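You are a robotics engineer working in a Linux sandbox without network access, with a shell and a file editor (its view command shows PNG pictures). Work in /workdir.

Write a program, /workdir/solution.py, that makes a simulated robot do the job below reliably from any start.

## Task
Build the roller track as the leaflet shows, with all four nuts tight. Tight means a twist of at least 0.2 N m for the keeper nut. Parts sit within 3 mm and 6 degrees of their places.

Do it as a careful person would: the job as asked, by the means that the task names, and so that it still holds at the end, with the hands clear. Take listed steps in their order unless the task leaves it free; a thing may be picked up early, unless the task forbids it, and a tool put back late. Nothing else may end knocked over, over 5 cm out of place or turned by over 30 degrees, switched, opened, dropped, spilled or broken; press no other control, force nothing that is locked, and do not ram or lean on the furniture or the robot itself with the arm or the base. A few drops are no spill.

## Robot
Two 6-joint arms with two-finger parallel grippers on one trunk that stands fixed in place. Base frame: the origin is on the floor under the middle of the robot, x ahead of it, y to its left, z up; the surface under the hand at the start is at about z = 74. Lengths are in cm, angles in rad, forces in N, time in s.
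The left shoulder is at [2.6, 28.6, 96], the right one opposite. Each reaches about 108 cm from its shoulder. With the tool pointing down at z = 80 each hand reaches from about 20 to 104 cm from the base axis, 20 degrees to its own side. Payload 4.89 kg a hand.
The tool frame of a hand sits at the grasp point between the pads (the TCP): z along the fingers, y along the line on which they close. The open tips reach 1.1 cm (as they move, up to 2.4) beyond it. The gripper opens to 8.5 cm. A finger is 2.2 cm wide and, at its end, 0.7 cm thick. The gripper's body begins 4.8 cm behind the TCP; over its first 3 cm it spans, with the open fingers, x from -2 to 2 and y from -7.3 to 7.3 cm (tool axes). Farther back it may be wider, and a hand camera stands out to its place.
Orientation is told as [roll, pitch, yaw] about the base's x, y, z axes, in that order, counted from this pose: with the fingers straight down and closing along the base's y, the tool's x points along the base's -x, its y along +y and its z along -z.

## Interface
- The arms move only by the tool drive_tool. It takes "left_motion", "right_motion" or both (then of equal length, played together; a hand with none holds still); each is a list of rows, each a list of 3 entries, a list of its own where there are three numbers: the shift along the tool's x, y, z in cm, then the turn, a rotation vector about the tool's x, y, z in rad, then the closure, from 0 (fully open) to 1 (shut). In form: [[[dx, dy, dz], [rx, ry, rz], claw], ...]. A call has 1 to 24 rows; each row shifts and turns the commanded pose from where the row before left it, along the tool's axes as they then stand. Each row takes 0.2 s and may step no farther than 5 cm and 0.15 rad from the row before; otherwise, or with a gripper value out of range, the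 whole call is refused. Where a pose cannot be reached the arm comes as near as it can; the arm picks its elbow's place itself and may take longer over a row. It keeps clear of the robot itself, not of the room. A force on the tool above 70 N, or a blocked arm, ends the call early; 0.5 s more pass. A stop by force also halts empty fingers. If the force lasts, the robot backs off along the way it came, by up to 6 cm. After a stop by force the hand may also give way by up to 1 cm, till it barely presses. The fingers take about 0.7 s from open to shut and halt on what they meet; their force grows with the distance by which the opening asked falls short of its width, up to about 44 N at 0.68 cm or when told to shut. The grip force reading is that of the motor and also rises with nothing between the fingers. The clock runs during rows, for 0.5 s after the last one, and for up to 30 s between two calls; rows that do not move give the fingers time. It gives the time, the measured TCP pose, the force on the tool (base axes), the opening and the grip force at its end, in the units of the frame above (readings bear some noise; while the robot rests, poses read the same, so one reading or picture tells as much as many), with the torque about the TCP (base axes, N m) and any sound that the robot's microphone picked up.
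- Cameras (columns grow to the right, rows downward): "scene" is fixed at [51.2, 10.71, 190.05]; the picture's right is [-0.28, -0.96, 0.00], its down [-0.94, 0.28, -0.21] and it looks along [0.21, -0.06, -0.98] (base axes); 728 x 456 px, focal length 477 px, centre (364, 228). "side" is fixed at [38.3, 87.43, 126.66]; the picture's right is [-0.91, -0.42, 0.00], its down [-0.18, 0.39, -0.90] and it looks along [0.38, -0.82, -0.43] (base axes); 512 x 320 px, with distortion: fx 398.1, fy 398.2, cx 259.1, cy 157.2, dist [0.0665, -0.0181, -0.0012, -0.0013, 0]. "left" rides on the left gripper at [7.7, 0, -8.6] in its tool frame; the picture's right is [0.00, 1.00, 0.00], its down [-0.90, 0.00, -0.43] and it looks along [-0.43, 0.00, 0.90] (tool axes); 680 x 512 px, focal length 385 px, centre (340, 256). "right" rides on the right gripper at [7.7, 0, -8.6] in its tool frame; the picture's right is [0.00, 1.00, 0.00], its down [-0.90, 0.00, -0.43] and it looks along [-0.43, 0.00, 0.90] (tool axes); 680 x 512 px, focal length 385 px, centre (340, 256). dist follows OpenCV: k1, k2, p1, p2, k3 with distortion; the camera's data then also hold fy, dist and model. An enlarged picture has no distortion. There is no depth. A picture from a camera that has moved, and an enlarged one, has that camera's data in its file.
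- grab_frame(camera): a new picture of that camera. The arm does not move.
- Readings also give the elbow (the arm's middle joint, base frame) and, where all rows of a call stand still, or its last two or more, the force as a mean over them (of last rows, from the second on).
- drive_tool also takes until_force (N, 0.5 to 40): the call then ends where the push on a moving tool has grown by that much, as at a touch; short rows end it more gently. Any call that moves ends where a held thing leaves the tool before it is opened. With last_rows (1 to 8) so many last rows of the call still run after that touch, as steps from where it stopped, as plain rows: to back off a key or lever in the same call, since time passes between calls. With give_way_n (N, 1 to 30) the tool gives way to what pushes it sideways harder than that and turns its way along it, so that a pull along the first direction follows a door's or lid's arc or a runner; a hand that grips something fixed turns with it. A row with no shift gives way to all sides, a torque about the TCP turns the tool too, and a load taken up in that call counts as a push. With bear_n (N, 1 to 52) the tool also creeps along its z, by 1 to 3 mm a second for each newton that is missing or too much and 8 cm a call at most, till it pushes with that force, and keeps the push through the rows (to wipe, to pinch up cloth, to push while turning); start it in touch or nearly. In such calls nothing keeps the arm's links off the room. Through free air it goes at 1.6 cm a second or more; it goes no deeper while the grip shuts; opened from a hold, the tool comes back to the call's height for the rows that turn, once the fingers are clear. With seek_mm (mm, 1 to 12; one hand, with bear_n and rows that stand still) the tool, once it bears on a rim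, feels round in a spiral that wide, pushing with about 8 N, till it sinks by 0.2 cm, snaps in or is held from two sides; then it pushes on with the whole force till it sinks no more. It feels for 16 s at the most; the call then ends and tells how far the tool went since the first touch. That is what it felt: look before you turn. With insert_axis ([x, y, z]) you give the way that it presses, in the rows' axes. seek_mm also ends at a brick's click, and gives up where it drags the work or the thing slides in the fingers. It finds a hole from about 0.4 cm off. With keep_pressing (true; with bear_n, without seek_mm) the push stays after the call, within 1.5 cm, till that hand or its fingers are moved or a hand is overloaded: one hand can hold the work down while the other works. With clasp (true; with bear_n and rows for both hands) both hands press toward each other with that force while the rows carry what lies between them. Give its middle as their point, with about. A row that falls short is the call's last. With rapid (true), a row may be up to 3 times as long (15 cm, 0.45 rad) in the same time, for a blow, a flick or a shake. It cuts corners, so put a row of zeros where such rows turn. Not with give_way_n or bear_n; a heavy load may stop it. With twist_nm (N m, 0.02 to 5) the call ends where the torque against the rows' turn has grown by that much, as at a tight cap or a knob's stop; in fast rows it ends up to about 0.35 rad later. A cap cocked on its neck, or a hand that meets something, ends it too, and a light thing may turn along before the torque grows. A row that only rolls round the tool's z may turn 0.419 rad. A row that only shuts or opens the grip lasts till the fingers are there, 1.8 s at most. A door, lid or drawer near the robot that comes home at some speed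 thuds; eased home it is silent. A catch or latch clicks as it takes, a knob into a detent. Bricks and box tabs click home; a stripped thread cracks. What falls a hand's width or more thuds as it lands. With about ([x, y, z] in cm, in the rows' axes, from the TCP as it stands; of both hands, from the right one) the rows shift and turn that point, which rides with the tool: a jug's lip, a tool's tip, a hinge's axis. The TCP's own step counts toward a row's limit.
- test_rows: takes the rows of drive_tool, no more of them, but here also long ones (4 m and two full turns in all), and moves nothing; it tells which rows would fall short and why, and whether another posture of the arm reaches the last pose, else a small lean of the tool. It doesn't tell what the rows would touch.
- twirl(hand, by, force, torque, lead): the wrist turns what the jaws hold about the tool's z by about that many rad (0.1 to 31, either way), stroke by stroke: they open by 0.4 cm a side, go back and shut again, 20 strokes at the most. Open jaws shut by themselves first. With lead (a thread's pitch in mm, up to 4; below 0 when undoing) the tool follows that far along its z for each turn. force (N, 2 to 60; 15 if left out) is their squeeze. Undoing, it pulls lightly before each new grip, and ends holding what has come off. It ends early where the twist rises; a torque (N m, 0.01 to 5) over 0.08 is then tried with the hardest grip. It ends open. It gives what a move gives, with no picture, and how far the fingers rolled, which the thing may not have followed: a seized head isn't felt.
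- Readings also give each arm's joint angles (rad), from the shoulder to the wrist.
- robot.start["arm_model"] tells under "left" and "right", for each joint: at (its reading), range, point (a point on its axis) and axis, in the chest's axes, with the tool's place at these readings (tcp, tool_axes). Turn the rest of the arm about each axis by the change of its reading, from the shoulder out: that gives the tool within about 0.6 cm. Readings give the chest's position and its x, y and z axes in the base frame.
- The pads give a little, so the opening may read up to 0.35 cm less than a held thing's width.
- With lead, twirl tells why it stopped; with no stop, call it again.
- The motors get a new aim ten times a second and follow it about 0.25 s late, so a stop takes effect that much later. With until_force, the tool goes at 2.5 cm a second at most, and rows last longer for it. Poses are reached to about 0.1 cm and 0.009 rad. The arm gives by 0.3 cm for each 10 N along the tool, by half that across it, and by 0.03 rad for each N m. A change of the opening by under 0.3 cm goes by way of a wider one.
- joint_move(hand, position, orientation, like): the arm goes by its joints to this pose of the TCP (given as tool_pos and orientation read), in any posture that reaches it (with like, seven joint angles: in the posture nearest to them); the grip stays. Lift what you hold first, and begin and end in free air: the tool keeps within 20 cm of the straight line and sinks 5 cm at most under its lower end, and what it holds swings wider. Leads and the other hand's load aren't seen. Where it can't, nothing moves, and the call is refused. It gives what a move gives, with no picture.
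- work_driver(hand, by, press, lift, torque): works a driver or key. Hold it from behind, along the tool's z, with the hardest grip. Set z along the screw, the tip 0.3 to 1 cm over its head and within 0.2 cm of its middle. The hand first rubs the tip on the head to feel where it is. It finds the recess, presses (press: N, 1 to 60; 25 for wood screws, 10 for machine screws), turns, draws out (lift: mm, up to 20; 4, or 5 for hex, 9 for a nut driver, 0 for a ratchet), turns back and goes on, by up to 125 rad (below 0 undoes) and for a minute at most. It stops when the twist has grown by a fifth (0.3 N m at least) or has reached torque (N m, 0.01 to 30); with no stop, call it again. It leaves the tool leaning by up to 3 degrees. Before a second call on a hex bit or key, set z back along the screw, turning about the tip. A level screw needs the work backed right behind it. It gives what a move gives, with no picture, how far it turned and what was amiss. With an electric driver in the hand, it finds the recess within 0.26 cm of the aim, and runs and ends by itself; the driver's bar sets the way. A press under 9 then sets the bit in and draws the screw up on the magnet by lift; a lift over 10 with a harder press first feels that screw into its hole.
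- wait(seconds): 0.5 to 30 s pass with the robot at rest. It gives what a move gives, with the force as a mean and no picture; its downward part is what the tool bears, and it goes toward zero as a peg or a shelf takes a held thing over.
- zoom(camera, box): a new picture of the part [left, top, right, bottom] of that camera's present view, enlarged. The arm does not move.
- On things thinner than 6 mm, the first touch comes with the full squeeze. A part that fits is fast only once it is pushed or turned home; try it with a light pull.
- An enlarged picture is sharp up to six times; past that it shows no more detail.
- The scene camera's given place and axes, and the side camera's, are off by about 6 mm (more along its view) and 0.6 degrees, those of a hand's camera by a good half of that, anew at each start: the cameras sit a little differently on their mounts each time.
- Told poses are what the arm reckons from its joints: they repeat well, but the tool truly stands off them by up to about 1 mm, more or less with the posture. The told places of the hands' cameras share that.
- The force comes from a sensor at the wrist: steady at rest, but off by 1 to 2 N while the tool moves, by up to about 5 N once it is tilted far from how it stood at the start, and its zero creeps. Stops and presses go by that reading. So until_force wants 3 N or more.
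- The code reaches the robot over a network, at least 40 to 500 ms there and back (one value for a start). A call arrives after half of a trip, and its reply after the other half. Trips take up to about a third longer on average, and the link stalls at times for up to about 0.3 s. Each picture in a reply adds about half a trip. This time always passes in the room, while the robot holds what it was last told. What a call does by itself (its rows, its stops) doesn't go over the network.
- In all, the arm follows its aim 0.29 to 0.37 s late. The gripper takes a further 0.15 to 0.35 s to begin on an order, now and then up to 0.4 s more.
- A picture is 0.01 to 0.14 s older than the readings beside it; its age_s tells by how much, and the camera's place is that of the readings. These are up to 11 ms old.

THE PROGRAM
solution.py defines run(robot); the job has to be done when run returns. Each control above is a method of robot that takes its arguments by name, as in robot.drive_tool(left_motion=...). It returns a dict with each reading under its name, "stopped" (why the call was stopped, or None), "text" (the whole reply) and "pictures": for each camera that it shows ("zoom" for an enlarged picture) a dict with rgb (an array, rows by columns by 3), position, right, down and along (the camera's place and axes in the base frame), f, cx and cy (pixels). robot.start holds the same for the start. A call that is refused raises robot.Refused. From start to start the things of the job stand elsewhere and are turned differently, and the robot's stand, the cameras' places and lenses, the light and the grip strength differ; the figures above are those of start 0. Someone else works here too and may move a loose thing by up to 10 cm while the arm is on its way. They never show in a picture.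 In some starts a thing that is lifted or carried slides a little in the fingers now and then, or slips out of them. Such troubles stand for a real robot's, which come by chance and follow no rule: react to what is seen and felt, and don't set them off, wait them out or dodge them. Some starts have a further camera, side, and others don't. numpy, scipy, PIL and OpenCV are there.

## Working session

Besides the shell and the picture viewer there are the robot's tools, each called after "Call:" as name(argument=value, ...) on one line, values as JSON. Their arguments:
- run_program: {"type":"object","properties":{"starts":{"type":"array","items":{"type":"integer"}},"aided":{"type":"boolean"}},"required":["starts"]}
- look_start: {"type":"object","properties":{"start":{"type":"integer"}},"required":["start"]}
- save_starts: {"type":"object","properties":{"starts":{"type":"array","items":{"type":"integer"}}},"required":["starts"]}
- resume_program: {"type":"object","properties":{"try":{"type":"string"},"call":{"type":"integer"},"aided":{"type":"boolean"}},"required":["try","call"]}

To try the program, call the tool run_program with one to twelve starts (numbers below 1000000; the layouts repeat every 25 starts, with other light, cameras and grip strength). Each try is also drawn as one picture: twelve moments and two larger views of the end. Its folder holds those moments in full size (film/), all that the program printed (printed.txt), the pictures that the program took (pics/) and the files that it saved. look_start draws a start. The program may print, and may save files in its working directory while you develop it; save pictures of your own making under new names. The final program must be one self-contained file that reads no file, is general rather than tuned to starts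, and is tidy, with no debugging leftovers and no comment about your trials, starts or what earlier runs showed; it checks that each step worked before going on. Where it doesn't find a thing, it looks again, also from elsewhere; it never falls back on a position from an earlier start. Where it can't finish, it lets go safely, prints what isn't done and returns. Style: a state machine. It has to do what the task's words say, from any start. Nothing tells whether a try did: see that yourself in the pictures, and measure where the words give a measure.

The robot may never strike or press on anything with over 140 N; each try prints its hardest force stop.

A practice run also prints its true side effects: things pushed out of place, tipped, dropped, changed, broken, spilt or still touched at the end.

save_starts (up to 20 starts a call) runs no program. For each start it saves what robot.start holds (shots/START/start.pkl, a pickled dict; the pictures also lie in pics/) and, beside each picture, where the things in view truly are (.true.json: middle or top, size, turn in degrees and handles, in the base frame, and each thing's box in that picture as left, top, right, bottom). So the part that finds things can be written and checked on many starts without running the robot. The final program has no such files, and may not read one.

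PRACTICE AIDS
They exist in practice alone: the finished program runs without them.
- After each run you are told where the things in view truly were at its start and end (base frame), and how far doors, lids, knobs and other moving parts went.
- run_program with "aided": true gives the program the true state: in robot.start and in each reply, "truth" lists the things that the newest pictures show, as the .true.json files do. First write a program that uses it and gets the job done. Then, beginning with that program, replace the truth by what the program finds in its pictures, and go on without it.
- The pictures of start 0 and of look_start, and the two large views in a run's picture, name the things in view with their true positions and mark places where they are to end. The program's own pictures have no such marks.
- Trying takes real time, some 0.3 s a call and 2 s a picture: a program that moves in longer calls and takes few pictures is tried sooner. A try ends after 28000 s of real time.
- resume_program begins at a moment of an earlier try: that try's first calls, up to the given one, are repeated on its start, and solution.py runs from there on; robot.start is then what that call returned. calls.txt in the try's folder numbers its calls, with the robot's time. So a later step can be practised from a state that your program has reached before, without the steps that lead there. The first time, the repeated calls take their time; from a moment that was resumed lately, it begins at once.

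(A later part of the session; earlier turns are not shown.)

```bash
cd /workdir && cat src/c_sight.py src/d_find.py
```

```text
# ----------------------------------------------------------------------------------------------
# Pictures, and fitting the edges of a shape to them.
# ----------------------------------------------------------------------------------------------

def sample(image, pixels):
    """Bilinear values of an image at an array of (column, row) places."""
    flat = pixels.reshape(-1, 2).astype(np.float32)
    padded = np.vstack([flat, np.zeros((512 - len(flat) % 512, 2), np.float32)]).reshape(-1, 512, 2)
    values = cv2.remap(image, padded, None, cv2.INTER_LINEAR, borderMode=cv2.BORDER_REPLICATE)
    return values.reshape(-1, *image.shape[2:])[:len(flat)].reshape(*pixels.shape[:-1], *image.shape[2:])


class Sight:
    """One picture, with the pose of its camera and the bodies that may stand in the way."""

    def __init__(self, picture, camera, blockers=(), arm=None):
        self.rgb = picture["rgb"]
        self.size = np.array(self.rgb.shape[1::-1])
        self.f = picture["f"]
        self.centre = np.array([picture["cx"], picture["cy"]]) - 0.5
        self.camera = camera
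        self.blockers = list(blockers)
        self.arm = arm
        self.tool = arm.tool if arm else None
        self.tones = [cv2.GaussianBlur(np.log(self.rgb.astype(np.float32) + 30), (0, 0), 0.6)]
        self.tensors = {}
        self.colours = None

    @property
    def eye(self):
        return self.camera[:3, 3]

    def bare(self):
        """The same picture, with nothing taken to stand in the way."""
        twin = copy.copy(self)
        twin.blockers = []
        return twin

    def project(self, points):
        local = (points - self.eye) @ self.camera[:3, :3]
        return self.centre + self.f * local[..., :2] / np.maximum(local[..., 2:], 0.5)

    def scale(self, point):
        """Pixels per cm at a point."""
        return self.f / max((point - self.eye) @ self.camera[:3, 2], 3.0)

    def onto(self, pixels, height):
        """Where the rays through the pixels meet a level plane."""
        rays = np.concatenate([(pixels - self.centre) / self.f, np.ones(pixels.shape[:-1] + (1,))], -1)
        rays = rays @ self.camera[:3, :3].T
        return self.eye + rays * (height - self.eye[2]) / np.minimum(rays[..., 2:], -1e-3)

    def frames(self, pixels, margin=3):
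        return ((pixels > margin) & (pixels < self.size - 1 - margin)).all(-1)

    def sees(self, points, others=()):
        """Which points are in the picture with neither a blocker nor one of the others before them."""
        seen = self.frames(self.project(points))
        for shape, T in [*self.blockers, *others]:
            if seen.any():
                back = inv(T)
                seen[seen] = ~shape.hides(apply(back, self.eye), apply(back, points[seen]), -0.04)
        return seen

    def cover(self, bodies, grow=0):
        """A mask of the pixels that show one of the bodies, or lie that close to one."""
        mask = np.zeros(self.rgb.shape[:2], np.uint8)
        for shape, T in bodies:
            for hull in shape.hulls:
                points = apply(T, hull)
                if ((points - self.eye) @ self.camera[:3, 2]).min() > 0.5:
                    cv2.fillConvexPoly(mask, cv2.convexHull(np.round(self.project(points)).astype(np.int32)), 1)
        return cv2.dilate(mask, np.ones((2 * grow + 1,) * 2)).astype(np.float32)

    def outline(self, shape, T, others=(), limit=900):
        """Visible edge points of a shape (base frame), their pixels and their normals in the picture."""
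        eye = apply(inv(T), self.eye)
        points, tangents = shape.edges(eye)
        keep = np.flatnonzero(self.frames(self.project(apply(T, points))))
        keep = keep[::1 + len(keep) // (2 * limit)]
        keep = keep[~shape.hides(eye, points[keep])]
        points, tangents = apply(T, points[keep]), tangents[keep] @ T[:3, :3].T
        keep = self.sees(points, others) & (norm(np.cross(tangents, unit(points - self.eye))) > 0.2)
        points, tangents = points[keep], tangents[keep]
        pixels = self.project(points)
        along = unit(self.project(points + 0.01 * tangents) - pixels)
        return points, pixels, along[:, ::-1] * (-1, 1)

    def tone(self, level):
        while len(self.tones) <= level:
            self.tones.append(cv2.pyrDown(self.tones[-1]))
        return self.tones[level]

    def steps(self, pixels, normals, reach):
        """The three clearest steps of tone along each normal: their offsets and weights.

        A step counts only as far as it lasts, so seams and scratches are passed over."""
        level = max(0, math.ceil(math.log2(reach / 7)))
        n = math.ceil(2 * reach / 2 ** level) + 1
        s = np.arange(-n - 5, n + 6) * 0.5
        line = pixels[:, None] / 2 ** level + s[:, None] * normals[:, None]
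        aside = 1.3 * normals[:, None, ::-1] * (-1, 1)
        profile = sum(sample(self.tone(level), line + k * aside) for k in (-1, 0, 1)) / 3
        narrow = profile[:, 6:-4] - profile[:, 4:-6]
        slope = norm(narrow)
        lasting = ((profile[:, 10:] - profile[:, :-10]) * unit(narrow)).sum(2)
        before, here, after = slope[:, :-2], slope[:, 1:-1], slope[:, 2:]
        height = np.minimum(3 * here, lasting[:, 1:-1]) * (here >= before) * (here > after)
        offset = s[6:-6] + 0.25 * np.clip((before - after) / np.minimum(before - 2 * here + after, -1e-9), -2, 2)
        best = np.argsort(-height, 1)[:, :3]
        weight = np.clip((np.take_along_axis(height, best, 1) - 0.05) / 0.25, 0, 1)
        return np.take_along_axis(offset, best, 1) * 2 ** level, weight

    def edginess(self, pixels, normals, level):
        """How well the picture shows an edge with that normal at each pixel, from -1 to 1."""
        if level not in self.tensors:
            gx, gy = (cv2.Sobel(self.tone(level), -1, *d, scale=1 / 8) for d in ((1, 0), (0, 1)))
            self.tensors[level] = np.stack([(gx * gx).sum(2), (gx * gy).sum(2), (gy * gy).sum(2)], 2)
        xx, xy, yy = np.moveaxis(sample(self.tensors[level], pixels / 2 ** level), -1, 0)
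        nx, ny = normals.T.astype(np.float32)
        across = np.maximum(xx * nx * nx + 2 * xy * nx * ny + yy * ny * ny, 0)
        lead = np.sqrt(across) - np.sqrt(np.maximum(xx + yy - across, 0))
        return lead / (abs(lead) + 0.06)

    def leverage(self, points, normals, frame):
        """Pixels that each edge point moves along its normal per small shift and turn in a frame."""
        local = (points - self.eye) @ self.camera[:3, :3]
        depth = local[:, 2:]
        slope = np.hstack([normals, -(normals * local[:, :2]).sum(1, keepdims=True) / depth]) * self.f / depth
        slope = slope @ self.camera[:3, :3].T @ frame[:3, :3]
        return np.hstack([slope, np.cross(apply(inv(frame), points), slope)])


def twist(step):
    return pose(step[:3], rot(step[3:]))


def settle(leverage, offsets, weights, reach, stiffness, strayed):
    """The step that best brings edge points onto steps of tone, held back by a prior."""
    step = np.zeros(leverage.shape[1])
    rows = np.arange(len(offsets))
    for width in (0.7, 0.5, 0.35, 0.25, 0.2, 0.2):
        miss = (offsets - (leverage @ step)[:, None]) / np.maximum(width * reach, 0.6)[:, None]
        trust = weights / (1 + miss ** 2) ** 2
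        choice = trust.argmax(1)
        weighted = leverage.T * (trust[rows, choice] / np.maximum(0.3 * reach, 1) ** 2)
        step = np.linalg.solve(weighted @ leverage + np.diag(stiffness),
                               weighted @ offsets[rows, choice] - stiffness * strayed)
    return step


def fit(shape, T, sights, freedom, slack, axes=None, others=()):
    """Moves a shape from the pose T till its edges match the pictures.

    freedom: how far it may plausibly shift along and turn about the given axes; slack: cm it may be off."""
    frame = pose(T[:3, 3], axes)
    start = inv(frame) @ T
    strayed = np.zeros(6)
    for share in (1, 0.5, 0.25, 0.12):
        terms = []
        for sight in sights:
            points, pixels, normals = sight.outline(shape, T, others)
            if len(points) > 8:
                reach = max(2.0, share * slack * sight.scale(points.mean(0)))
                terms.append((sight.leverage(points, normals, frame), *sight.steps(pixels, normals, reach),
                              np.full(len(points), reach)))
        if not terms:
            break
        strayed += settle(*map(np.concatenate, zip(*terms)), 1 / np.array(freedom) ** 2, strayed)
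        T = frame @ twist(strayed) @ start
    return T


def support(shape, T, sights, others=(), within=0.05):
    """The share of a shape's visible edge points that lie on a step of tone."""
    met = [np.zeros(3)]
    for sight in sights:
        points, pixels, normals = sight.outline(shape, T, others)
        if len(points) > 8:
            reach = max(1.2, within * sight.scale(points.mean(0)))
            offsets, weights = sight.steps(pixels, normals, reach + 1)
            met.append((np.minimum(2 * weights, 1) * (abs(offsets) < reach)).max(1))
    return float(np.concatenate(met).mean())


def lock_on(shape, T, sights, shifts, others=()):
    """Of the given shifts of a shape, the one under which its edges show best, with its score."""
    scores, count = np.zeros(len(shifts)), 1
    for sight in sights:
        points, _, normals = sight.outline(shape, T, others, limit=150)
        if len(points) > 8:
            spacing = np.sort(norm(shifts - shifts[0]))[1] * sight.scale(points.mean(0))
            level = int(np.clip(round(math.log2(spacing / 1.5)), 0, 4))
            scores += sight.edginess(sight.project(points + shifts[:, None]), normals, level).sum(1)
            count += len(points)
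    return scores.max() / count, shifted(T, shifts[scores.argmax()])


def grid(reach, spacing, u=X, v=Y):
    """Shifts on a square grid in the plane of u and v."""
    s = np.arange(-round(reach / spacing), round(reach / spacing) + 1) * spacing
    return (s[:, None, None] * u + s[None, :, None] * v).reshape(-1, 3)


# ----------------------------------------------------------------------------------------------
# Finding things by colour and outline.
# ----------------------------------------------------------------------------------------------

def best(tries):
    """Of tuples that begin with a score, the one with the highest."""
    return max(tries, key=lambda entry: entry[0])


def ramp(value, low, high):
    return np.clip((value - low) / (high - low), 0, 1)


def raw_tints(sight):
    r, g, b = cv2.split(np.log(cv2.GaussianBlur(sight.rgb.astype(np.float32), (0, 0), 1.0) + 8))
    return np.stack([r - b, g - (r + b) / 2, (r + g + b) / 3])


def table_tint(sight):
    """The tint of the table top, which is the bluest thing in view."""
    few = raw_tints(sight)[:, ::6, ::6].reshape(3, -1)
    few = few[:, few[2] > np.percentile(few[2], 25)]
    return np.median(few[:, few[0] < np.percentile(few[0], 3) + 0.12], 1)


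def tints(sight):
    """Warmth, greenness and brightness of each pixel, as log ratios to the table top."""
    return raw_tints(sight) - (sight.arm.tint if sight.arm else table_tint(sight))[:, None, None]


def guess_plate(sight):
    """The likeliest place of a grey slab of the plate's size amid table top: (score, pose)."""
    warm, _, bright = tints(sight)
    bare = ramp(warm, 0.25, 0.12) * ramp(bright, -1.0, -0.7)
    grey = ramp(warm, 0.12, 0.25) * ramp(warm, 1.0, 0.8) * ramp(bright, 0.3, 0.0)
    shifts = grid(125, 1.0).reshape(251, 251, 3)
    tries = []
    for yaw in np.radians(np.arange(-90, 90, 4)):
        places = shifts @ rot(yaw * Z).T + (TABLE_HEIGHT + 1) * Z
        pixels = sight.project(places)
        inside, outside = (sample(m, pixels) * sight.frames(pixels) for m in (grey, bare))
        border = (cv2.blur(outside, (47, 25)) * 47 * 25 - cv2.blur(outside, (41, 19)) * 41 * 19) / 396
        scores = cv2.blur(inside - outside, (37, 15)) * border
        k = np.unravel_index(scores.argmax(), scores.shape)
        tries.append((scores[k], pose(places[k] - Z, rot(yaw * Z))))
    return best(tries)


def match_plate(sight, guess, slack):
    """The plate's pose near a guess, from its edges, and the share of them that show."""
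    tries = [lock_on(PLATE, guess @ turn(a * Z), [sight], grid(slack, 0.4)) for a in np.arange(-3, 4) * 0.02]
    T = fit(PLATE, best(tries)[1], [sight], (1, 1, 0.3, 1e-3, 1e-3, 0.05), 0.6)
    return T, support(PLATE, T, [sight], within=0.12)


def find_leaflet(sights, plate):
    """The pose of the leaflet's stand behind the plate: white just inside its border, and not outside."""
    middle = np.array([7.5, 0, 13.2])
    inner, outer = (middle + (LEAFLET.points - middle) * k for k in (0.95, 1.06))
    whites = [ramp(warm, 0.2, 0.35) * ramp(bright, 0.0, 0.3) for warm, _, bright in map(tints, sights)]
    shifts = np.array([(x, y, 0) for x in np.arange(8, 28, 0.7) for y in np.arange(-20, 20, 0.7)]) @ plate[:3, :3].T
    tries = []
    for yaw in np.radians(np.arange(-24, 25, 3)):
        T = plate @ turn(yaw * Z)
        scores = 0
        for sight, white in zip(sights, whites):
            a, b = (sight.project(apply(T, border[::3]) + shifts[:, None]) for border in (inner, outer))
            scores = scores + ((sample(white, a) - sample(white, b)) * sight.frames(a) * sight.frames(b)).sum(1)
        tries.append((scores.max(), shifted(T, shifts[scores.argmax()])))
    return fit(LEAFLET, best(tries)[1], sights, (1, 1, 1e-3, 1e-4, 1e-4, 0.05), 0.8)


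def find_fingers(sight):
    """The camera's place on its hand, roughly, from where the open fingers show."""
    right, down, along = sight.camera[:3, :3].T
    tries = [lock_on(FINGER_EDGES, shifted(sight.tool, depth * along), [sight.bare()], grid(0.9, 0.08, right, down))
             for depth in np.arange(-1.2, 1.3, 0.15)]
    return inv(best(tries)[1]) @ sight.camera


def calibrate(sights, plate, others):
    """Fits the plate's pose and the cameras' places on the hands to all the pictures at once.

    Each picture's hand may stand a little off its reading. Returns the plate's pose."""
    arms = sorted({sight.arm for sight in sights}, key=lambda arm: arm.side)
    spread = np.r_[1, 1, 0.5, 2e-4, 2e-4, 0.03, np.tile([0.5] * 3 + [0.01] * 3, len(arms)),
                   np.tile([0.04] * 3 + [6e-4] * 3, len(sights))]
    state = np.zeros(len(spread))
    mounts = {arm: arm.mount for arm in arms}
    plate = pose(plate[:3, 3], swing(plate[:3, 2], Z) @ plate[:3, :3])
    for slack in (0.5, 0.3, 0.2, 0.1, 0.06, None):
        T = plate @ twist(state[:6])
        terms = []
        for k, sight in enumerate(sights):
            mount, stand = (slice(6 * i + 6, 6 * i + 12) for i in (arms.index(sight.arm), len(arms) + k))
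            sight.arm.mount = twist(state[mount]) @ mounts[sight.arm]
            tool = sight.tool @ twist(state[stand])
            sight.camera = tool @ sight.arm.mount
            if slack is None:
                continue
            fingers = sight.bare().outline(FINGER_EDGES, tool)
            for is_plate, (points, pixels, normals) in enumerate((fingers, sight.outline(PLATE, T, others, 400))):
                if len(points) > 20:
                    leverage = np.zeros((len(points), len(state)))
                    leverage[:, mount] = -sight.leverage(points, normals, tool)
                    leverage[:, stand] = is_plate * leverage[:, mount]
                    leverage[:, :6] = is_plate * sight.leverage(points, normals, T)
                    reach = max(2.0, slack * (1 if is_plate else 0.4) * sight.scale(points.mean(0)))
                    terms.append((leverage, *sight.steps(pixels, normals, reach), np.full(len(points), reach)))
        if terms:
            state += settle(*map(np.concatenate, zip(*terms)), 1 / spread ** 2, state)
    return T
```

```bash
cd /workdir && cat src/e_arm.py src/f_world.py
```

```text
# ----------------------------------------------------------------------------------------------
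# The arms.
# ----------------------------------------------------------------------------------------------

UPPER_ARM, FOREARM, WRIST_ASIDE, WRIST_AHEAD, WRIST_TO_TCP = 42.5, 39.2, 13.4, 10.0, 24.2
LONGEST_SPAN, SHORTEST_SPAN, MOST_ROLL = 81.45, 28.0, 2.95
ARM_GAP = 22.0  # the least distance between the middle lines of the two arms
TOUCH = 5.0  # N


def heading(T):
    """The tool's yaw, and the rotation vector that tilts it from upright."""
    tilt = swing(-Z, T[:3, 2])
    level = tilt.T @ T[:3, :3] @ DOWN
    return math.atan2(level[1, 0], level[0, 0]), rotvec(tilt)


def line(A, B, step=4.0, extra_turns=0):
    """Poses from A (left out) to B, each within a row's limits of the one before."""
    (yaw_a, tilt_a), (yaw_b, tilt_b) = heading(A), heading(B)
    spin = (yaw_b - yaw_a + np.pi) % (2 * np.pi) - np.pi + 2 * np.pi * extra_turns
    shift = B[:3, 3] - A[:3, 3]
    count = max(1, math.ceil(max(norm(shift) / step, math.hypot(1.1 * spin, norm(tilt_b - tilt_a)) / 0.135)))
    return [pose(A[:3, 3] + s * shift, rot(tilt_a + s * (tilt_b - tilt_a)) @ rot((yaw_a + s * spin) * Z) @ DOWN)
            for s in np.arange(1, count + 1) / count]


class Arm:
    """One arm: its reach, its commanded pose, and the true place of the camera on its hand."""

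    def __init__(self, robot, readings, side):
        self.robot, self.readings, self.side = robot, readings, side
        self.outward = 1 if side == "left" else -1
        self.base = np.add(readings["chest position"], readings["arm_model"][side]["point"][0])
        self.mount = MOUNT
        self.tint = None
        self.aim = self.tool
        self.claw = 0.0
        self.home = None
        self.keep_off = np.zeros((0, 3))

    def reading(self, name):
        return np.array(self.readings[f"{self.side}_{name}"], float)

    @property
    def tool(self):
        return pose(self.reading("tool_pos"), Rotation.from_euler("xyz", self.reading("orientation")).as_matrix() @ DOWN)

    @property
    def opening(self):
        return float(self.reading("opening"))

    def posture(self, T):
        """For an array of tool poses: the reach to spare, the wrist's roll, and points along the arm."""
        along = T[:, :3, 2]
        wrist = T[:, :3, 3] - WRIST_TO_TCP * along - self.base
        pan = np.arctan2(wrist[:, 1], wrist[:, 0])
        pan += self.outward * np.arcsin(WRIST_ASIDE / np.maximum(norm(wrist[:, :2]), WRIST_ASIDE))
        ahead = np.stack([np.cos(pan), np.sin(pan), 0 * pan], 1)
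        aside = np.cross(Z, ahead)
        link = unit(np.cross(along, aside))
        inner = wrist - WRIST_AHEAD * link
        outer = inner + self.outward * WRIST_ASIDE * aside
        span = norm(outer)
        rise = np.arctan2(outer[:, 2], (outer * ahead).sum(1)) + np.arccos(
            np.clip((UPPER_ARM ** 2 + span ** 2 - FOREARM ** 2) / (2 * UPPER_ARM * span), -1, 1))
        elbow = UPPER_ARM * (np.cos(rise)[:, None] * ahead + np.sin(rise)[:, None] * Z)
        roll = np.arctan2((np.cross(T[:, :3, 0], link) * along).sum(1), -(link * T[:, :3, 0]).sum(1))
        joints = np.stack([wrist, inner, *[outer + s * (elbow - outer) for s in np.linspace(0, 1, 6)]], 1)
        return np.minimum(LONGEST_SPAN - span, span - SHORTEST_SPAN), roll, joints + self.base

    def reaches(self, T, spare=0.0):
        left, roll, _ = self.posture(T)
        return (left >= spare) & (abs(roll) < MOST_ROLL)

    def within_reach(self, T):
        """An array of poses, with those that are too far drawn in towards the arm's base."""
        inward = unit((self.base - T[:, :3, 3]) * (1, 1, 0))
        for _ in range(3):
            far = norm(self.base - T[:, :3, 3]) > 65
            T = shifted(T, inward * (far * np.maximum(-self.posture(T)[0], 0))[:, None])
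        return T

    def take_in(self, reply, disturbed):
        """Notes a reply. Rows add up in the robot, so the aim is kept here and eased towards the readings."""
        self.readings.update(reply)
        miss = inv(self.aim) @ self.tool
        if disturbed or reply["stopped"] or norm(miss[:3, 3]) > 0.6 or angle_between(self.aim, self.tool) > 0.05:
            self.aim = self.tool
        else:
            self.aim = self.aim @ twist(0.25 * np.r_[miss[:3, 3], rotvec(miss)])

    def drive(self, poses, **options):
        """Drives through the poses; tells whether it got to the end."""
        for first in range(0, len(poses), 24):
            rows = []
            for T in poses[first:first + 24]:
                step, self.aim = inv(self.aim) @ T, T
                rows.append([step[:3, 3].tolist(), rotvec(step).tolist(), self.claw])
            self.take_in(self.robot.drive_tool(**{self.side + "_motion": rows}, **options), "bear_n" in options)
            if self.readings["stopped"] or norm(self.tool[:3, 3] - T[:3, 3]) > 1.5:
                return False
        return True

    def go(self, T, step=2.0, **options):
        return self.drive(line(self.aim, T, step), **options)

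    def shift(self, vector, step=2.0, **options):
        return self.go(shifted(self.aim, vector), step, **options)

    def home_in(self, T, tolerance, point=(0, 0, 0)):
        """Corrects the aim till the readings put the tool, and a point that rides on it, at a pose."""
        for _ in range(4):
            points = np.array([(0, 0, 2), point])
            if norm((apply(T, points) - apply(self.tool, points)) * (1, 1, 0.3)).max() < tolerance:
                break
            if not self.go(T @ inv(self.tool) @ self.aim, 1.0, until_force=TOUCH):
                return False
        return True

    def aim_fingers(self, opening):
        self.claw = float(np.clip(1 - opening / FULL_OPENING, 0, 1))

    def set_fingers(self, opening):
        self.aim_fingers(opening)
        self.drive([self.aim])

    def look(self):
        picture = self.robot.grab_frame(camera=self.side)["pictures"][self.side]
        return Sight(picture, self.tool @ self.mount, [(hand_shape(round(self.opening, 1)), self.tool)], self)


# ----------------------------------------------------------------------------------------------
# What is where, and how to move a hand among it.
# ----------------------------------------------------------------------------------------------

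class Part:
    def __init__(self, kind, T):
        self.kind, self.pose = kind, T
        self.seat = None
        self.failures = 0

    @property
    def place(self):
        return self.pose[:3, 3]

    @property
    def body(self):
        return self.kind.shape, self.pose


class Relief:
    """The heights of things on the table, as maps in which they are grown sideways by several margins."""

    CELL = 0.1
    CORNER = np.array([-32, -72])
    SIZE = np.array([780, 1440])
    MARGINS = (0.15, 0.4, 0.9)
    BALL = 6.3 * unit(np.array([v for v in itertools.product((-1, 0, 1), (-1, 0, 1), (-1, 0)) if any(v)], float))

    def __init__(self, plate, bodies):
        self.back = inv(plate)
        hulls = [apply(self.back @ T, hull) for shape, T in bodies for hull in shape.hulls]
        self.maps = np.zeros((len(self.MARGINS), *self.SIZE), np.float32)
        for hull in sorted(hulls, key=lambda h: h[:, 2].max()):
            outline = cv2.convexHull(np.round((hull[:, :2] - self.CORNER) / self.CELL)[:, ::-1].astype(np.int32))
            for heights, margin in zip(self.maps, self.MARGINS):
                cv2.fillConvexPoly(heights, outline, hull[:, 2].max())
                cv2.polylines(heights, [outline], True, hull[:, 2].max(), round(2 * margin / self.CELL))

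    def headroom(self, points, margins=slice(None)):
        """How far points are above the relief."""
        points = points @ self.back[:3, :3].T + self.back[:3, 3]
        cells = np.clip(np.round((points[..., :2] - self.CORNER) / self.CELL), 0, self.SIZE - 1).astype(int)
        return points[..., 2] - self.maps[margins, cells[..., 0], cells[..., 1]]

    def grade(self, points, above=0.07):
        """For each set of points, how many of the margins it keeps, all the way up from there."""
        flat = (points @ self.back[:2, :3].T + self.back[:2, 3])[..., None, :]
        walled = ((flat > ROOM[:, 0]) & (flat < ROOM[:, 1])).all(-1).any((-1, -2))
        return (self.headroom(points) > above).all(-1).sum(0) * ~walled

    def lay(self, kind, T):
        """Where a part comes to lie if it is lowered from a pose; a long one may end up leaning."""
        length = unit(T[:3, kind.half.argmax()] * (1, 1, 0))
        offsets = kind.skin @ T[:3, :3].T
        along = offsets @ length
        narrowed = offsets * (0.5, 0.5, 1) + 0.45 * along[:, None] * length
        slopes = np.linspace(-0.4, 0.4, 41) if kind.is_long else np.zeros(1)
        falls = (self.headroom(T[:3, 3] + narrowed, 0) + slopes[:, None] * along).min(1)
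        k = (falls - 0.5 * abs(slopes)).argmax()
        return pose(T[:3, 3] - falls[k] * Z, rot(np.cross(length, Z) * math.atan(slopes[k])) @ T[:3, :3])

    def grade_arm(self, arm, T, points, above=0.07):
        """The same for the hand's points at an array of poses, but nought where the arm has no room."""
        joints = arm.posture(T)[2]
        skin = (joints[:, :, None] + self.BALL).reshape(len(T), -1, 3)
        crowded = (norm(joints[:, :, None] - arm.keep_off) < ARM_GAP).any((1, 2))
        return self.grade(apply(T, points), above) * (self.grade(skin) > 0) * ~crowded


class World:
    def __init__(self):
        self.plate = None
        self.leaflet = None
        self.parts = []

    def fixtures(self):
        return [(PLATE, self.plate), (WOOD, self.plate), (LEAFLET, self.leaflet)]

    def bodies(self, without=()):
        return self.fixtures() + [part.body for part in self.parts if part not in without]

    def relief(self, without=()):
        return Relief(self.plate, self.bodies(without))

    def height(self, points):
        return points[..., 2] - self.plate[2, 3]

    def loose(self, kind=None):
        return [part for part in self.parts if part.seat is None and kind in (None, part.kind)]

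    def free_seats(self, kind):
        return [k for k in range(len(kind.seats)) if not any(p.kind is kind and p.seat == k for p in self.parts)]

    def missing(self, kind):
        return len(kind.seats) - sum(part.kind is kind for part in self.parts)

    @staticmethod
    def are_near(a, b, gap):
        return a.kind.shape.distance(apply(inv(a.pose) @ b.pose, b.kind.skin)).min() < gap


CRUISE = 9.8  # the least height over the table of anything that travels


def route(world, arm, goal, load=None):
    """Poses that take the hand up and across to above the goal without touching anything, or None."""
    points = hand_points(round(max(arm.opening, FULL_OPENING * (1 - arm.claw)), 1))
    if load is not None:
        points = np.vstack([points, load])
    relief = world.relief()
    ends = np.array([arm.aim, goal])
    lifts = np.maximum(CRUISE - world.height(apply(ends, points)).min(1), 0)
    start, end = arm.within_reach(shifted(ends, lifts[:, None] * Z))
    rise = [*line(arm.aim, start, 2.5), start] if lifts[0] > 0.3 else []
    start = start if rise else arm.aim
    for aside, up in ((0, 0), (0, 1.5), (4, 1), (8, 2), (14, 3), (22, 5), (8, 12), (30, 12)):
        detour = up * Z - aside * world.plate[:3, 0]
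        for extra_turns in (0, 1, -1):
            across = line(start, shifted(start, detour)) if up else []
            across += line(shifted(start, detour), shifted(end, detour), 4.2, extra_turns)
            across += line(shifted(end, detour), end) if up else []
            across = arm.within_reach(np.array([start, *across]))
            spare, roll, _ = arm.posture(across)
            if abs(np.diff(roll)).max() < 1 and spare.min() > -0.1:
                between = np.array([T for A, B in zip(across, across[1:]) for T in line(A, B, 1.5)])
                if relief.grade_arm(arm, between, points, 0.5).min() >= 2:
                    return [*rise, *across[1:], end]
    return None


def choose_homes(world, arms):
    """Gives each arm a resting place as far out to its side as the room allows."""
    relief = world.relief()
    for arm in arms:
        turns = [rot(arm.outward * angle * Z) for angle in np.radians(np.arange(40, -25, -5))]
        homes = np.array([pose(arm.base + R @ (38, 0, 14), R @ DOWN) for R in turns])
        arm.home = homes[(relief.grade_arm(arm, homes, hand_points(FULL_OPENING) * (1.3, 1.3, 1)) > 2).argmax()]
    for arm, other in zip(arms, arms[::-1]):
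        arm.keep_off = np.vstack([other.posture(other.home[None])[2][0], apply(other.home, [(0, 0, 0), (0, 0, -12)])])


def viewpoints(world, arms, target, distance, direction):
    """Hands and tool poses whose camera looks at the target about along a direction, the best first."""
    relief = world.relief()
    turns = np.array([turn(yaw * Z) @ turn(-tilt * Y) @ pose(rotation=DOWN)
                      for yaw in np.radians(np.arange(0, 360, 15)) for tilt in np.radians((-12, 0, 10, 20, 30, 42))])
    options = []
    for rank, arm in enumerate(arms):
        rays = (turns @ arm.mount)[:, :3, :3] @ unit(np.array([0, -0.1, 1]))
        T = shifted(turns, target - distance * rays - (turns @ arm.mount)[:, :3, 3])
        spare, roll, _ = arm.posture(T)
        good = (spare > 0) & (abs(roll) < 2.6) & (relief.grade_arm(arm, T, hand_points(FULL_OPENING), 2.5) > 2)
        cost = 4 * norm(rays - unit(direction)) + 0.3 * abs(roll - arm.posture(arm.aim[None])[1]) + 1.2 * rank
        options += [(cost[k], arm, T[k]) for k in np.flatnonzero(good)]
    return [option[1:] for option in sorted(options, key=lambda option: option[0])]
```

```bash
cd /workdir && cat src/g_spot.py src/h_plan.py
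```

```text
# ----------------------------------------------------------------------------------------------
# Finding the loose parts: colour proposes, edges decide.
# ----------------------------------------------------------------------------------------------

SEARCH_CELL = 0.25
SURE, LIKELY = 0.68, 0.48  # levels of credibility


def colours(world, sight):
    """For each kind, how well each pixel suits it."""
    if sight.colours is None:
        warm, green, bright = tints(sight)
        hue = green / np.maximum(warm, 0.3)
        grey = ramp(warm, 0.08, 0.2) * ramp(warm, 0.7, 0.55)
        plate = sight.cover([(PLATE, world.plate)], 2)
        contrast = bright - (np.median(bright[plate > 0]) if plate.any() else 0)
        off_plate = 1 - np.maximum(plate, 0.5 * sight.cover([(LEAFLET, world.leaflet)]))
        maps = {BLOCK: ramp(warm, 0.55, 0.9) * ramp(hue, 0.06, 0.13) * ramp(hue, 0.37, 0.29),
                BAR: ramp(warm, 0.7, 1.2) * ramp(hue, 0.2, 0.28),
                STOP: ramp(warm, 1.0, 1.3) * ramp(hue, 0.15, 0.09),
                ROLLER: grey * (off_plate + plate * ramp(contrast, 0.0, 0.25)),
                GUIDE: grey * (off_plate * ramp(bright, -0.8, -0.2) + plate * ramp(contrast, 0.05, 0.4)),
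                NUT: grey * (off_plate * ramp(bright, 0.2, -0.1) + plate * ramp(contrast, -0.05, -0.3))}
        sight.colours = {kind: (255 * suits).astype(np.uint8) for kind, suits in maps.items()}
    return sight.colours


def footprint(kind, T):
    """A filter that responds to the part's outline from above, filled, amid something else."""
    flat = kind.skin @ T[:2, :3].T / SEARCH_CELL
    half = math.ceil(abs(flat).max()) + 4
    inside = np.zeros((2 * half + 1,) * 2, np.uint8)
    for hull in kind.shape.hulls:
        corners = np.round(hull @ T[1::-1, :3].T / SEARCH_CELL + half).astype(np.int32)
        cv2.fillConvexPoly(inside, cv2.convexHull(corners), 1)
    near, far = (cv2.dilate(inside, np.ones((k, k))) for k in (3, 7))
    return (inside / inside.sum() - 0.8 * (far - near) / (far - near).sum()).astype(np.float32)


def proposals(world, kind, sights, known, region):
    """Places in a region of the table where a kind's colour shows, best first, each with likely poses."""
    x, y = (np.arange(low, high, SEARCH_CELL) for low, high in region.T)
    cells = np.stack(np.meshgrid(x, y, [0], indexing="ij"), -1)[:, :, 0]
    ground = apply(world.plate, cells + 0.9 * Z * (abs(cells[..., :2]) < PLATE.high[:2]).all(-1, keepdims=True))
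    unexplained = [1 - sight.cover(sight.blockers + [part.body for part in known], 2) for sight in sights]
    scores, lies = [], []
    for rank, rest in enumerate(kind.rests):
        points = ground + rest[:3, 3]
        votes, total = np.zeros(cells.shape[:2]), 1e-9
        for sight, free in zip(sights, unexplained):
            pixels = sight.project(points)
            weight = sight.frames(pixels) * sample(free, pixels) * unit(sight.eye - points)[..., 2] ** 6
            votes, total = votes + weight * sample(colours(world, sight)[kind], pixels) / 255, total + weight
        votes = ((votes / total) ** 1.5).astype(np.float32)
        for yaw in kind.yaws(rest):
            lies.append((rank, turn(yaw * Z) @ rest))
            scores.append(cv2.filter2D(votes, -1, footprint(kind, lies[-1][1]), borderType=cv2.BORDER_CONSTANT))
    scores = np.array(scores)
    top = scores.max(0)
    peaks = np.argwhere((top == cv2.dilate(top, np.ones((9, 9)))) & (top > 0.12))
    for i, j in sorted(peaks, key=lambda peak: -top[tuple(peak)]):
        fair = [k for k in np.argsort(-scores[:, i, j]) if scores[k, i, j] > 0.55 * top[i, j]]
        yield [(lies[k][0], world.plate @ shifted(lies[k][1], cells[i, j])) for k in fair[:12 if kind.is_long else 72]]


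def clearest(sights, kind, T, others, count):
    """The pictures that show most of a part."""
    points = apply(T, kind.skin[:30]) + 0.3 * Z
    shown = [(sight.sees(points, others).mean() ** 2 * sight.scale(T[:3, 3]) * unit(sight.eye - T[:3, 3])[2] ** 2, sight)
             for sight in sights]
    return [sight for merit, sight in sorted(shown, key=lambda entry: -entry[0])[:count] if merit > 1]


def refit(world, kind, T, sights, others, slack):
    """A part's pose from its edges; one that lies flat on the table is kept so."""
    for rest in kind.rests:
        for flip in kind.flips:
            up = (rest @ flip)[2, :3]
            if kind.axis is not None and abs(up[kind.axis]) < 0.5:
                up = unit(T[2, :3] * (np.arange(3) != kind.axis))
            if T[2, :3] @ up > math.cos(0.015) and abs(world.height(T[:3, 3]) - rest[2, 3]) < 0.2:
                T = pose((*T[:2, 3], world.plate[2, 3] + rest[2, 3]), swing(T[:3, :3] @ up, Z) @ T[:3, :3])
                return fit(kind.shape, T, sights, (1, 1, 0.02, 1e-3, 1e-3, 0.2), slack, None, others)
    return fit(kind.shape, T, sights, (1, 1, 0.3, 0.05, 0.05, 0.2), slack, None, others)


def credibility(world, kind, T, sights, others):
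    """How well a part at this pose explains the pictures, by edges and by colour, from 0 to 1."""
    suits = [np.zeros(1)]
    for sight in sights:
        points = apply(T, kind.skin[:300] * 0.85)
        suits.append(sample(colours(world, sight)[kind], sight.project(points[sight.sees(points, others)])) / 255)
    return support(kind.shape, T, sights, others, 0.07) * (0.5 + 0.5 * ramp(np.concatenate(suits).mean(), 0.1, 0.55))


def overlaps(kind, T, bodies):
    points = apply(T, kind.skin[:400])
    return any((shape.distance(apply(inv(B), points)) < -0.25).mean() > 0.04 for shape, B in bodies)


def examine(world, kind, guesses, sights, known, relief):
    """The best pose of a part near some guesses, with its credibility."""
    others = world.fixtures() + [part.body for part in known]
    views = clearest(sights, kind, relief.lay(kind, guesses[0][1]), others, 3)
    shifts = grid(0.5 + 0.1 * kind.half.max(), 0.18) @ world.plate[:3, :3].T
    tries = [(*lock_on(kind.shape, relief.lay(kind, T), views[:2], shifts, others), rank, T) for rank, T in guesses]
    results = []
    for rank in {entry[2] for entry in tries}:
        _, locked, _, T = best([entry for entry in tries if entry[2] == rank])
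        starts = [relief.lay(kind, pose(locked[:3, 3], T[:3, :3])), locked]
        if rank == guesses[0][0]:
            starts.append(relief.lay(kind, guesses[0][1]))
        for start in starts:
            T_fit = refit(world, kind, start, views, others, 0.3 + 0.03 * kind.half.max())
            merit = credibility(world, kind, T_fit, views, others) - 0.05 * (rank > 0)
            results.append((merit * (not overlaps(kind, T_fit, others)), T_fit))
    return best(results)


def spot(world, kind, sights, wanted, region=TABLE_TOP, without=()):
    """Up to so many parts of a kind that the pictures show, other than the known ones."""
    known = [part for part in world.parts if part not in without]
    relief = Relief(world.plate, [body for body in world.bodies(without) if body[0] is not LEAFLET])
    found = []
    for guesses in itertools.islice(proposals(world, kind, sights, known, region), 2 * wanted + 6):
        if sum(merit > SURE for merit, _ in found) < wanted:
            found.append(examine(world, kind, guesses, sights, known, relief))
    parts = []
    for merit, T in sorted(found, key=lambda entry: -entry[0]):
        if merit > LIKELY and len(parts) < wanted and not overlaps(kind, T, [part.body for part in parts]):
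            parts.append(Part(kind, T))
    return parts


def around(world, place, reach):
    """The region of the table about a place."""
    return np.clip(apply(inv(world.plate), place)[:2] + np.array([[-reach], [reach]]), *TABLE_TOP)


def recognise(world, part, sights):
    """Finds a loose part again, where it was or near by; tells whether it did."""
    kind, others = part.kind, world.bodies([part])
    views = clearest(sights, kind, part.pose, others, 3)
    tries = [refit(world, kind, part.pose, views, others, 0.35)]
    merits = [credibility(world, kind, tries[0], views, others) + 0.05]
    if merits[0] < SURE + 0.1:
        for found in spot(world, kind, sights, 1, around(world, part.place, 10 + kind.half.max()), [part]):
            tries.append(found.pose)
            merits.append(credibility(world, kind, found.pose, clearest(sights, kind, found.pose, others, 3), others))
    merit, part.pose = best(zip(merits, tries))
    return merit > LIKELY


def review(world, sights, region):
    """Brings the loose parts in a region up to date with new pictures."""
    for part in world.loose():
        points, others = apply(part.pose, part.kind.skin[:60]), world.bodies([part])
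        near = (abs(apply(inv(world.plate), part.place)[:2] - region.mean(0)) < np.diff(region, axis=0) / 2).all()
        views = [sight for sight in sights if sight.sees(points + 0.3 * Z, others).mean() > 0.7]
        if near and views and not recognise(world, part, views):
            world.parts.remove(part)
    for kind in (BAR, STOP, ROLLER, BLOCK, GUIDE, NUT):
        if world.missing(kind):
            world.parts += spot(world, kind, sights, world.missing(kind), region)


def fit_held(kind, hold, sight, others):
    """The pose of a part between the fingers, where it may have slid or turned, and its support."""
    expected, axes = sight.tool @ inv(hold), sight.tool[:3, :3]
    steady = fit(kind.shape, expected, [sight], (0.2, 0.1, 0.05, 0.01, 0.01, 0.03), 0.2, axes, others)
    pads = shifted(sight.tool, 1.5 * axes[:, 2])
    tries = [lock_on(kind.shape, pads @ turn(angle * Y) @ inv(pads) @ expected, [sight],
                     grid(1.2, 0.1, axes[:, 0], axes[:, 2]), others) for angle in np.arange(-8, 9) * 0.05]
    starts = [steady] + [T for _, T in sorted(tries, key=lambda entry: -entry[0])[:2]]
    slid = [fit(kind.shape, T, [sight], (0.5, 0.1, 0.5, 0.02, 0.1, 0.03), 0.2, axes, others) for T in starts]
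    return best([(support(kind.shape, T, [sight], others, 0.03) + 0.04 * (T is steady), T) for T in (steady, *slid)])


# ----------------------------------------------------------------------------------------------
# Choosing what to take, how to hold it and where to put it.
# ----------------------------------------------------------------------------------------------

PICK_SWEEP, RELEASE_SWEEP = 0.35, 0.3  # how far each finger stands off the part, at the least
Move = collections.namedtuple("Move", "cost arm part width pick room goal seat")
Holds = collections.namedtuple("Holds", "cost tool room")


@functools.lru_cache(None)
def grasps(kind):
    """Ways to hold a kind of part, up to its likenesses: tool poses in its frame, widths and costs."""
    pad = np.array([(x, 0, z) for x in np.arange(-1.05, 1.1, 0.1) for z in np.arange(-3.55, -0.1, 0.1)])
    length = np.eye(3)[kind.half.argmax()]
    steepest = 45 if kind.is_long else 90 if len(kind.flips) > 1 and kind is not BLOCK else 180
    found = []
    for pinch, angle in itertools.product(kind.pinches, np.radians(np.arange(-steepest, steepest + 1, 7.5))):
        R = rot(angle * pinch) @ np.array([np.cross(pinch, -Z), pinch, -Z]).T
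        width, face = 2 * kind.half @ pinch, (kind.shape.high @ pinch - 0.02) * Y
        for depth, offset in itertools.product(kind.depths, kind.offsets):
            tip = depth * R[:, 2] + offset * length
            contact = (pad + face) @ R.T + tip
            contact = contact[kind.shape.distance(contact) < 0.02]
            G = pose(tip - finger_tip(width) * R[:, 2], R)
            x, _, z = apply(inv(G), kind.skin).T
            if len(contact) > 35 and not (z < -4.2 - 3 * ramp(abs(x), 2.5, 5)).any():
                lever = norm(contact.mean(0) * (1 - pinch))
                found.append((G, width, math.log(500 / len(contact)) + 0.25 * lever))
    return [np.array(column) for column in zip(*found)]


def holds(relief, arm, kind, T, sweep, among=slice(None)):
    """For each grasp, the best way for an arm to hold a part at T with it: cost, tool pose and clearance."""
    poses, widths, _ = grasps(kind)
    tools = kind.likenesses(T)[:, None] @ poses
    tilt, lean = np.arccos(np.clip(-tools[..., 2, 2], -1, 1)), abs(tools[..., 2, 1])
    possible = np.zeros(tilt.shape, bool)
    possible[:, among] = True
    possible &= (tilt < 1.1) & (lean < 0.6)
    possible[possible] = arm.reaches(tools[possible], 0.5)
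    spare, roll, _ = arm.posture(tools[possible])
    strain = np.where(possible, 2 * tilt + 2 * tilt ** 2 + 2 * lean, np.inf)
    strain[possible] += 0.05 * abs(roll) + ramp(abs(roll), 2.4, 3) + 0.4 * ramp(spare, 2.5, 0.5)
    every = np.arange(len(poses))
    found = Holds(np.full(len(poses), np.inf), tools[0].copy(), np.zeros(len(poses), int))
    for choice, width in itertools.product(strain.argsort(0), set(widths)):
        k = every[(strain[choice, every] < found.cost) & (widths == width)]
        if len(k):
            room = relief.grade_arm(arm, tools[choice[k], k], hand_points(width, sweep))
            cost = strain[choice[k], k] + np.array([np.inf, 1.2, 0.3, 0])[room]
            better = cost < found.cost[k]
            k = k[better]
            found.cost[k], found.tool[k], found.room[k] = cost[better], tools[choice[k], k], room[better]
    return found


class Planner:
    """Plans the next move of a part of one kind, in the world as it stands."""

    def __init__(self, world, arms, kind, without=()):
        self.world, self.arms, self.kind, self.without = world, arms, kind, list(without)
        self.quality = grasps(kind)[2]
        self.picks = functools.lru_cache(None)(self._picks)
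        self.puts = functools.lru_cache(None)(self._puts)
        self.relief = functools.lru_cache(None)(lambda part: world.relief([part, *without]))

    def _picks(self, arm, part):
        """Holds of a part where it lies. Failures stir their costs, so that others get a turn."""
        relief = self.relief(part)
        found = holds(relief, arm, self.kind, part.pose, PICK_SWEEP)
        is_buried = relief.lay(self.kind, part.pose)[2, 3] > part.place[2] + 1.2 and any(
            other.place[2] > part.place[2] and self.world.are_near(part, other, 0.5)
            for other in self.world.loose() if other not in [part, *self.without])
        stir = np.random.default_rng(part.failures).random(len(found.cost)) * 0.5 * part.failures
        return found._replace(cost=found.cost + stir + (np.inf if is_buried else 0))

    def _puts(self, arm, seat):
        goal = self.world.plate @ self.kind.seats[seat]
        found = holds(self.relief(None), arm, self.kind, goal, RELEASE_SWEEP)
        loose = Relief(self.world.plate, [part.body for part in self.world.loose() if part not in self.without])
        is_covered = loose.headroom(apply(goal, self.kind.skin), 1).min() < 0
        return found._replace(cost=found.cost + (np.inf if is_covered else 0))

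    def move(self, arm, part, puts, seat, extra=0.0):
        """The best move that takes a part and ends in one of the given holds."""
        poses, widths, _ = grasps(self.kind)
        picks = self.picks(arm, part)
        cost = picks.cost + self.quality + puts.cost + extra
        k = cost.argmin()
        cost = cost[k] + 0.005 * norm(picks.tool[k, :3, 3] - puts.tool[k, :3, 3]) + 0.2 * self.arms.index(arm)
        return Move(cost, arm, part, widths[k], picks.tool[k], picks.room[k], puts.tool[k], seat)

    def direct(self, parts, seats):
        """A move straight to a seat; the hardest seat comes first, while there is a choice of parts."""
        moves = [cheapest(self.move(arm, part, self.puts(arm, seat), seat) for arm in self.arms for part in parts)
                 for seat in seats]
        return max(filter(None, moves), key=lambda move: move.cost, default=None)

    def spots(self, part, towards):
        """Poses on the free table, the handiest first."""
        cells = np.array([(x, y, 0) for x in np.arange(-21, 18, 3.0) for y in np.arange(-48, 49, 3.0)])
        places = apply(self.world.plate, cells)
        margin = self.kind.half[:2].min() + 3
        rim = np.vstack([self.kind.skin[:60] + margin * rot(a * Z)[0] for a in np.arange(0, 6.2, 0.52)]) * (1, 1, 0)
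        reach = np.array([norm((places - arm.base)[:, :2]) for arm in self.arms]).max(0)
        cost = 0.3 * norm(places - part.place) + norm(places - towards) + 3 * np.maximum(reach - 84, 0)
        for k in np.argsort(cost):
            for yaw in (0, 0.5 * np.pi) if self.kind.is_long else (0,):
                T = self.world.plate @ pose(cells[k], rot(yaw * Z))
                edge = apply(inv(self.world.plate) @ T, self.kind.skin)[:, 0].min() - TABLE_TOP[0, 0]
                if edge > 3 and self.relief(part).headroom(apply(T, rim), 2).min() > -0.05:
                    yield T

    def relay(self, part, seats, is_last=True):
        """A move to a spot on the table, from where the part can go on to a seat (or is just out of the way)."""
        onward = [(arm, self.puts(arm, seat).cost + self.quality) for arm in self.arms for seat in seats]
        takers = {arm: np.isfinite(self.picks(arm, part).cost) for arm in self.arms}
        if not any(map(np.any, takers.values())) or (seats and not any(np.isfinite(c).any() for _, c in onward)):
            return None
        towards = apply(self.world.plate, self.kind.seats[seats[0]][:3, 3]) if seats else part.place
        relief, rest = self.relief(part), self.kind.rests[0]
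        yaws = (0,) if self.kind.is_long or self.kind.axis is not None else np.arange(4) * np.pi / 4
        moves = []
        for spot_pose in itertools.islice(self.spots(part, towards), 0, 120, 6):
            for T in [spot_pose @ turn(yaw * Z) @ rest for yaw in yaws]:
                later = min([(cost + holds(relief, arm, self.kind, T, PICK_SWEEP, np.isfinite(cost)).cost).min()
                             for arm, cost in onward], default=0.0)
                if np.isfinite(later):
                    moves += [self.move(arm, part, holds(relief, arm, self.kind, T, PICK_SWEEP, among), None, later)
                              for arm, among in takers.items()]
            if sum(np.isfinite(move.cost) for move in moves) >= 4:
                break
        return cheapest(moves)


def cheapest(moves):
    return min((move for move in moves if move and np.isfinite(move.cost)), key=lambda move: move.cost, default=None)


def plan(world, arms, kind):
    """The next move towards filling a kind's seats: direct, by way of the table, or clearing the way."""
    parts, seats = world.loose(kind), world.free_seats(kind)
    planner = Planner(world, arms, kind)
    move = planner.direct(parts, seats)
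    for part in parts:
        move = move or planner.relay(part, seats)
    if move:
        return move
    sites = parts + [Part(kind, world.plate @ kind.seats[seat]) for seat in seats]
    for other in sorted(world.loose(), key=lambda other: -other.place[2]):
        if any(site is not other and world.are_near(site, other, 4) for site in sites):
            move = move or Planner(world, arms, other.kind).relay(other, [])
    return move
```

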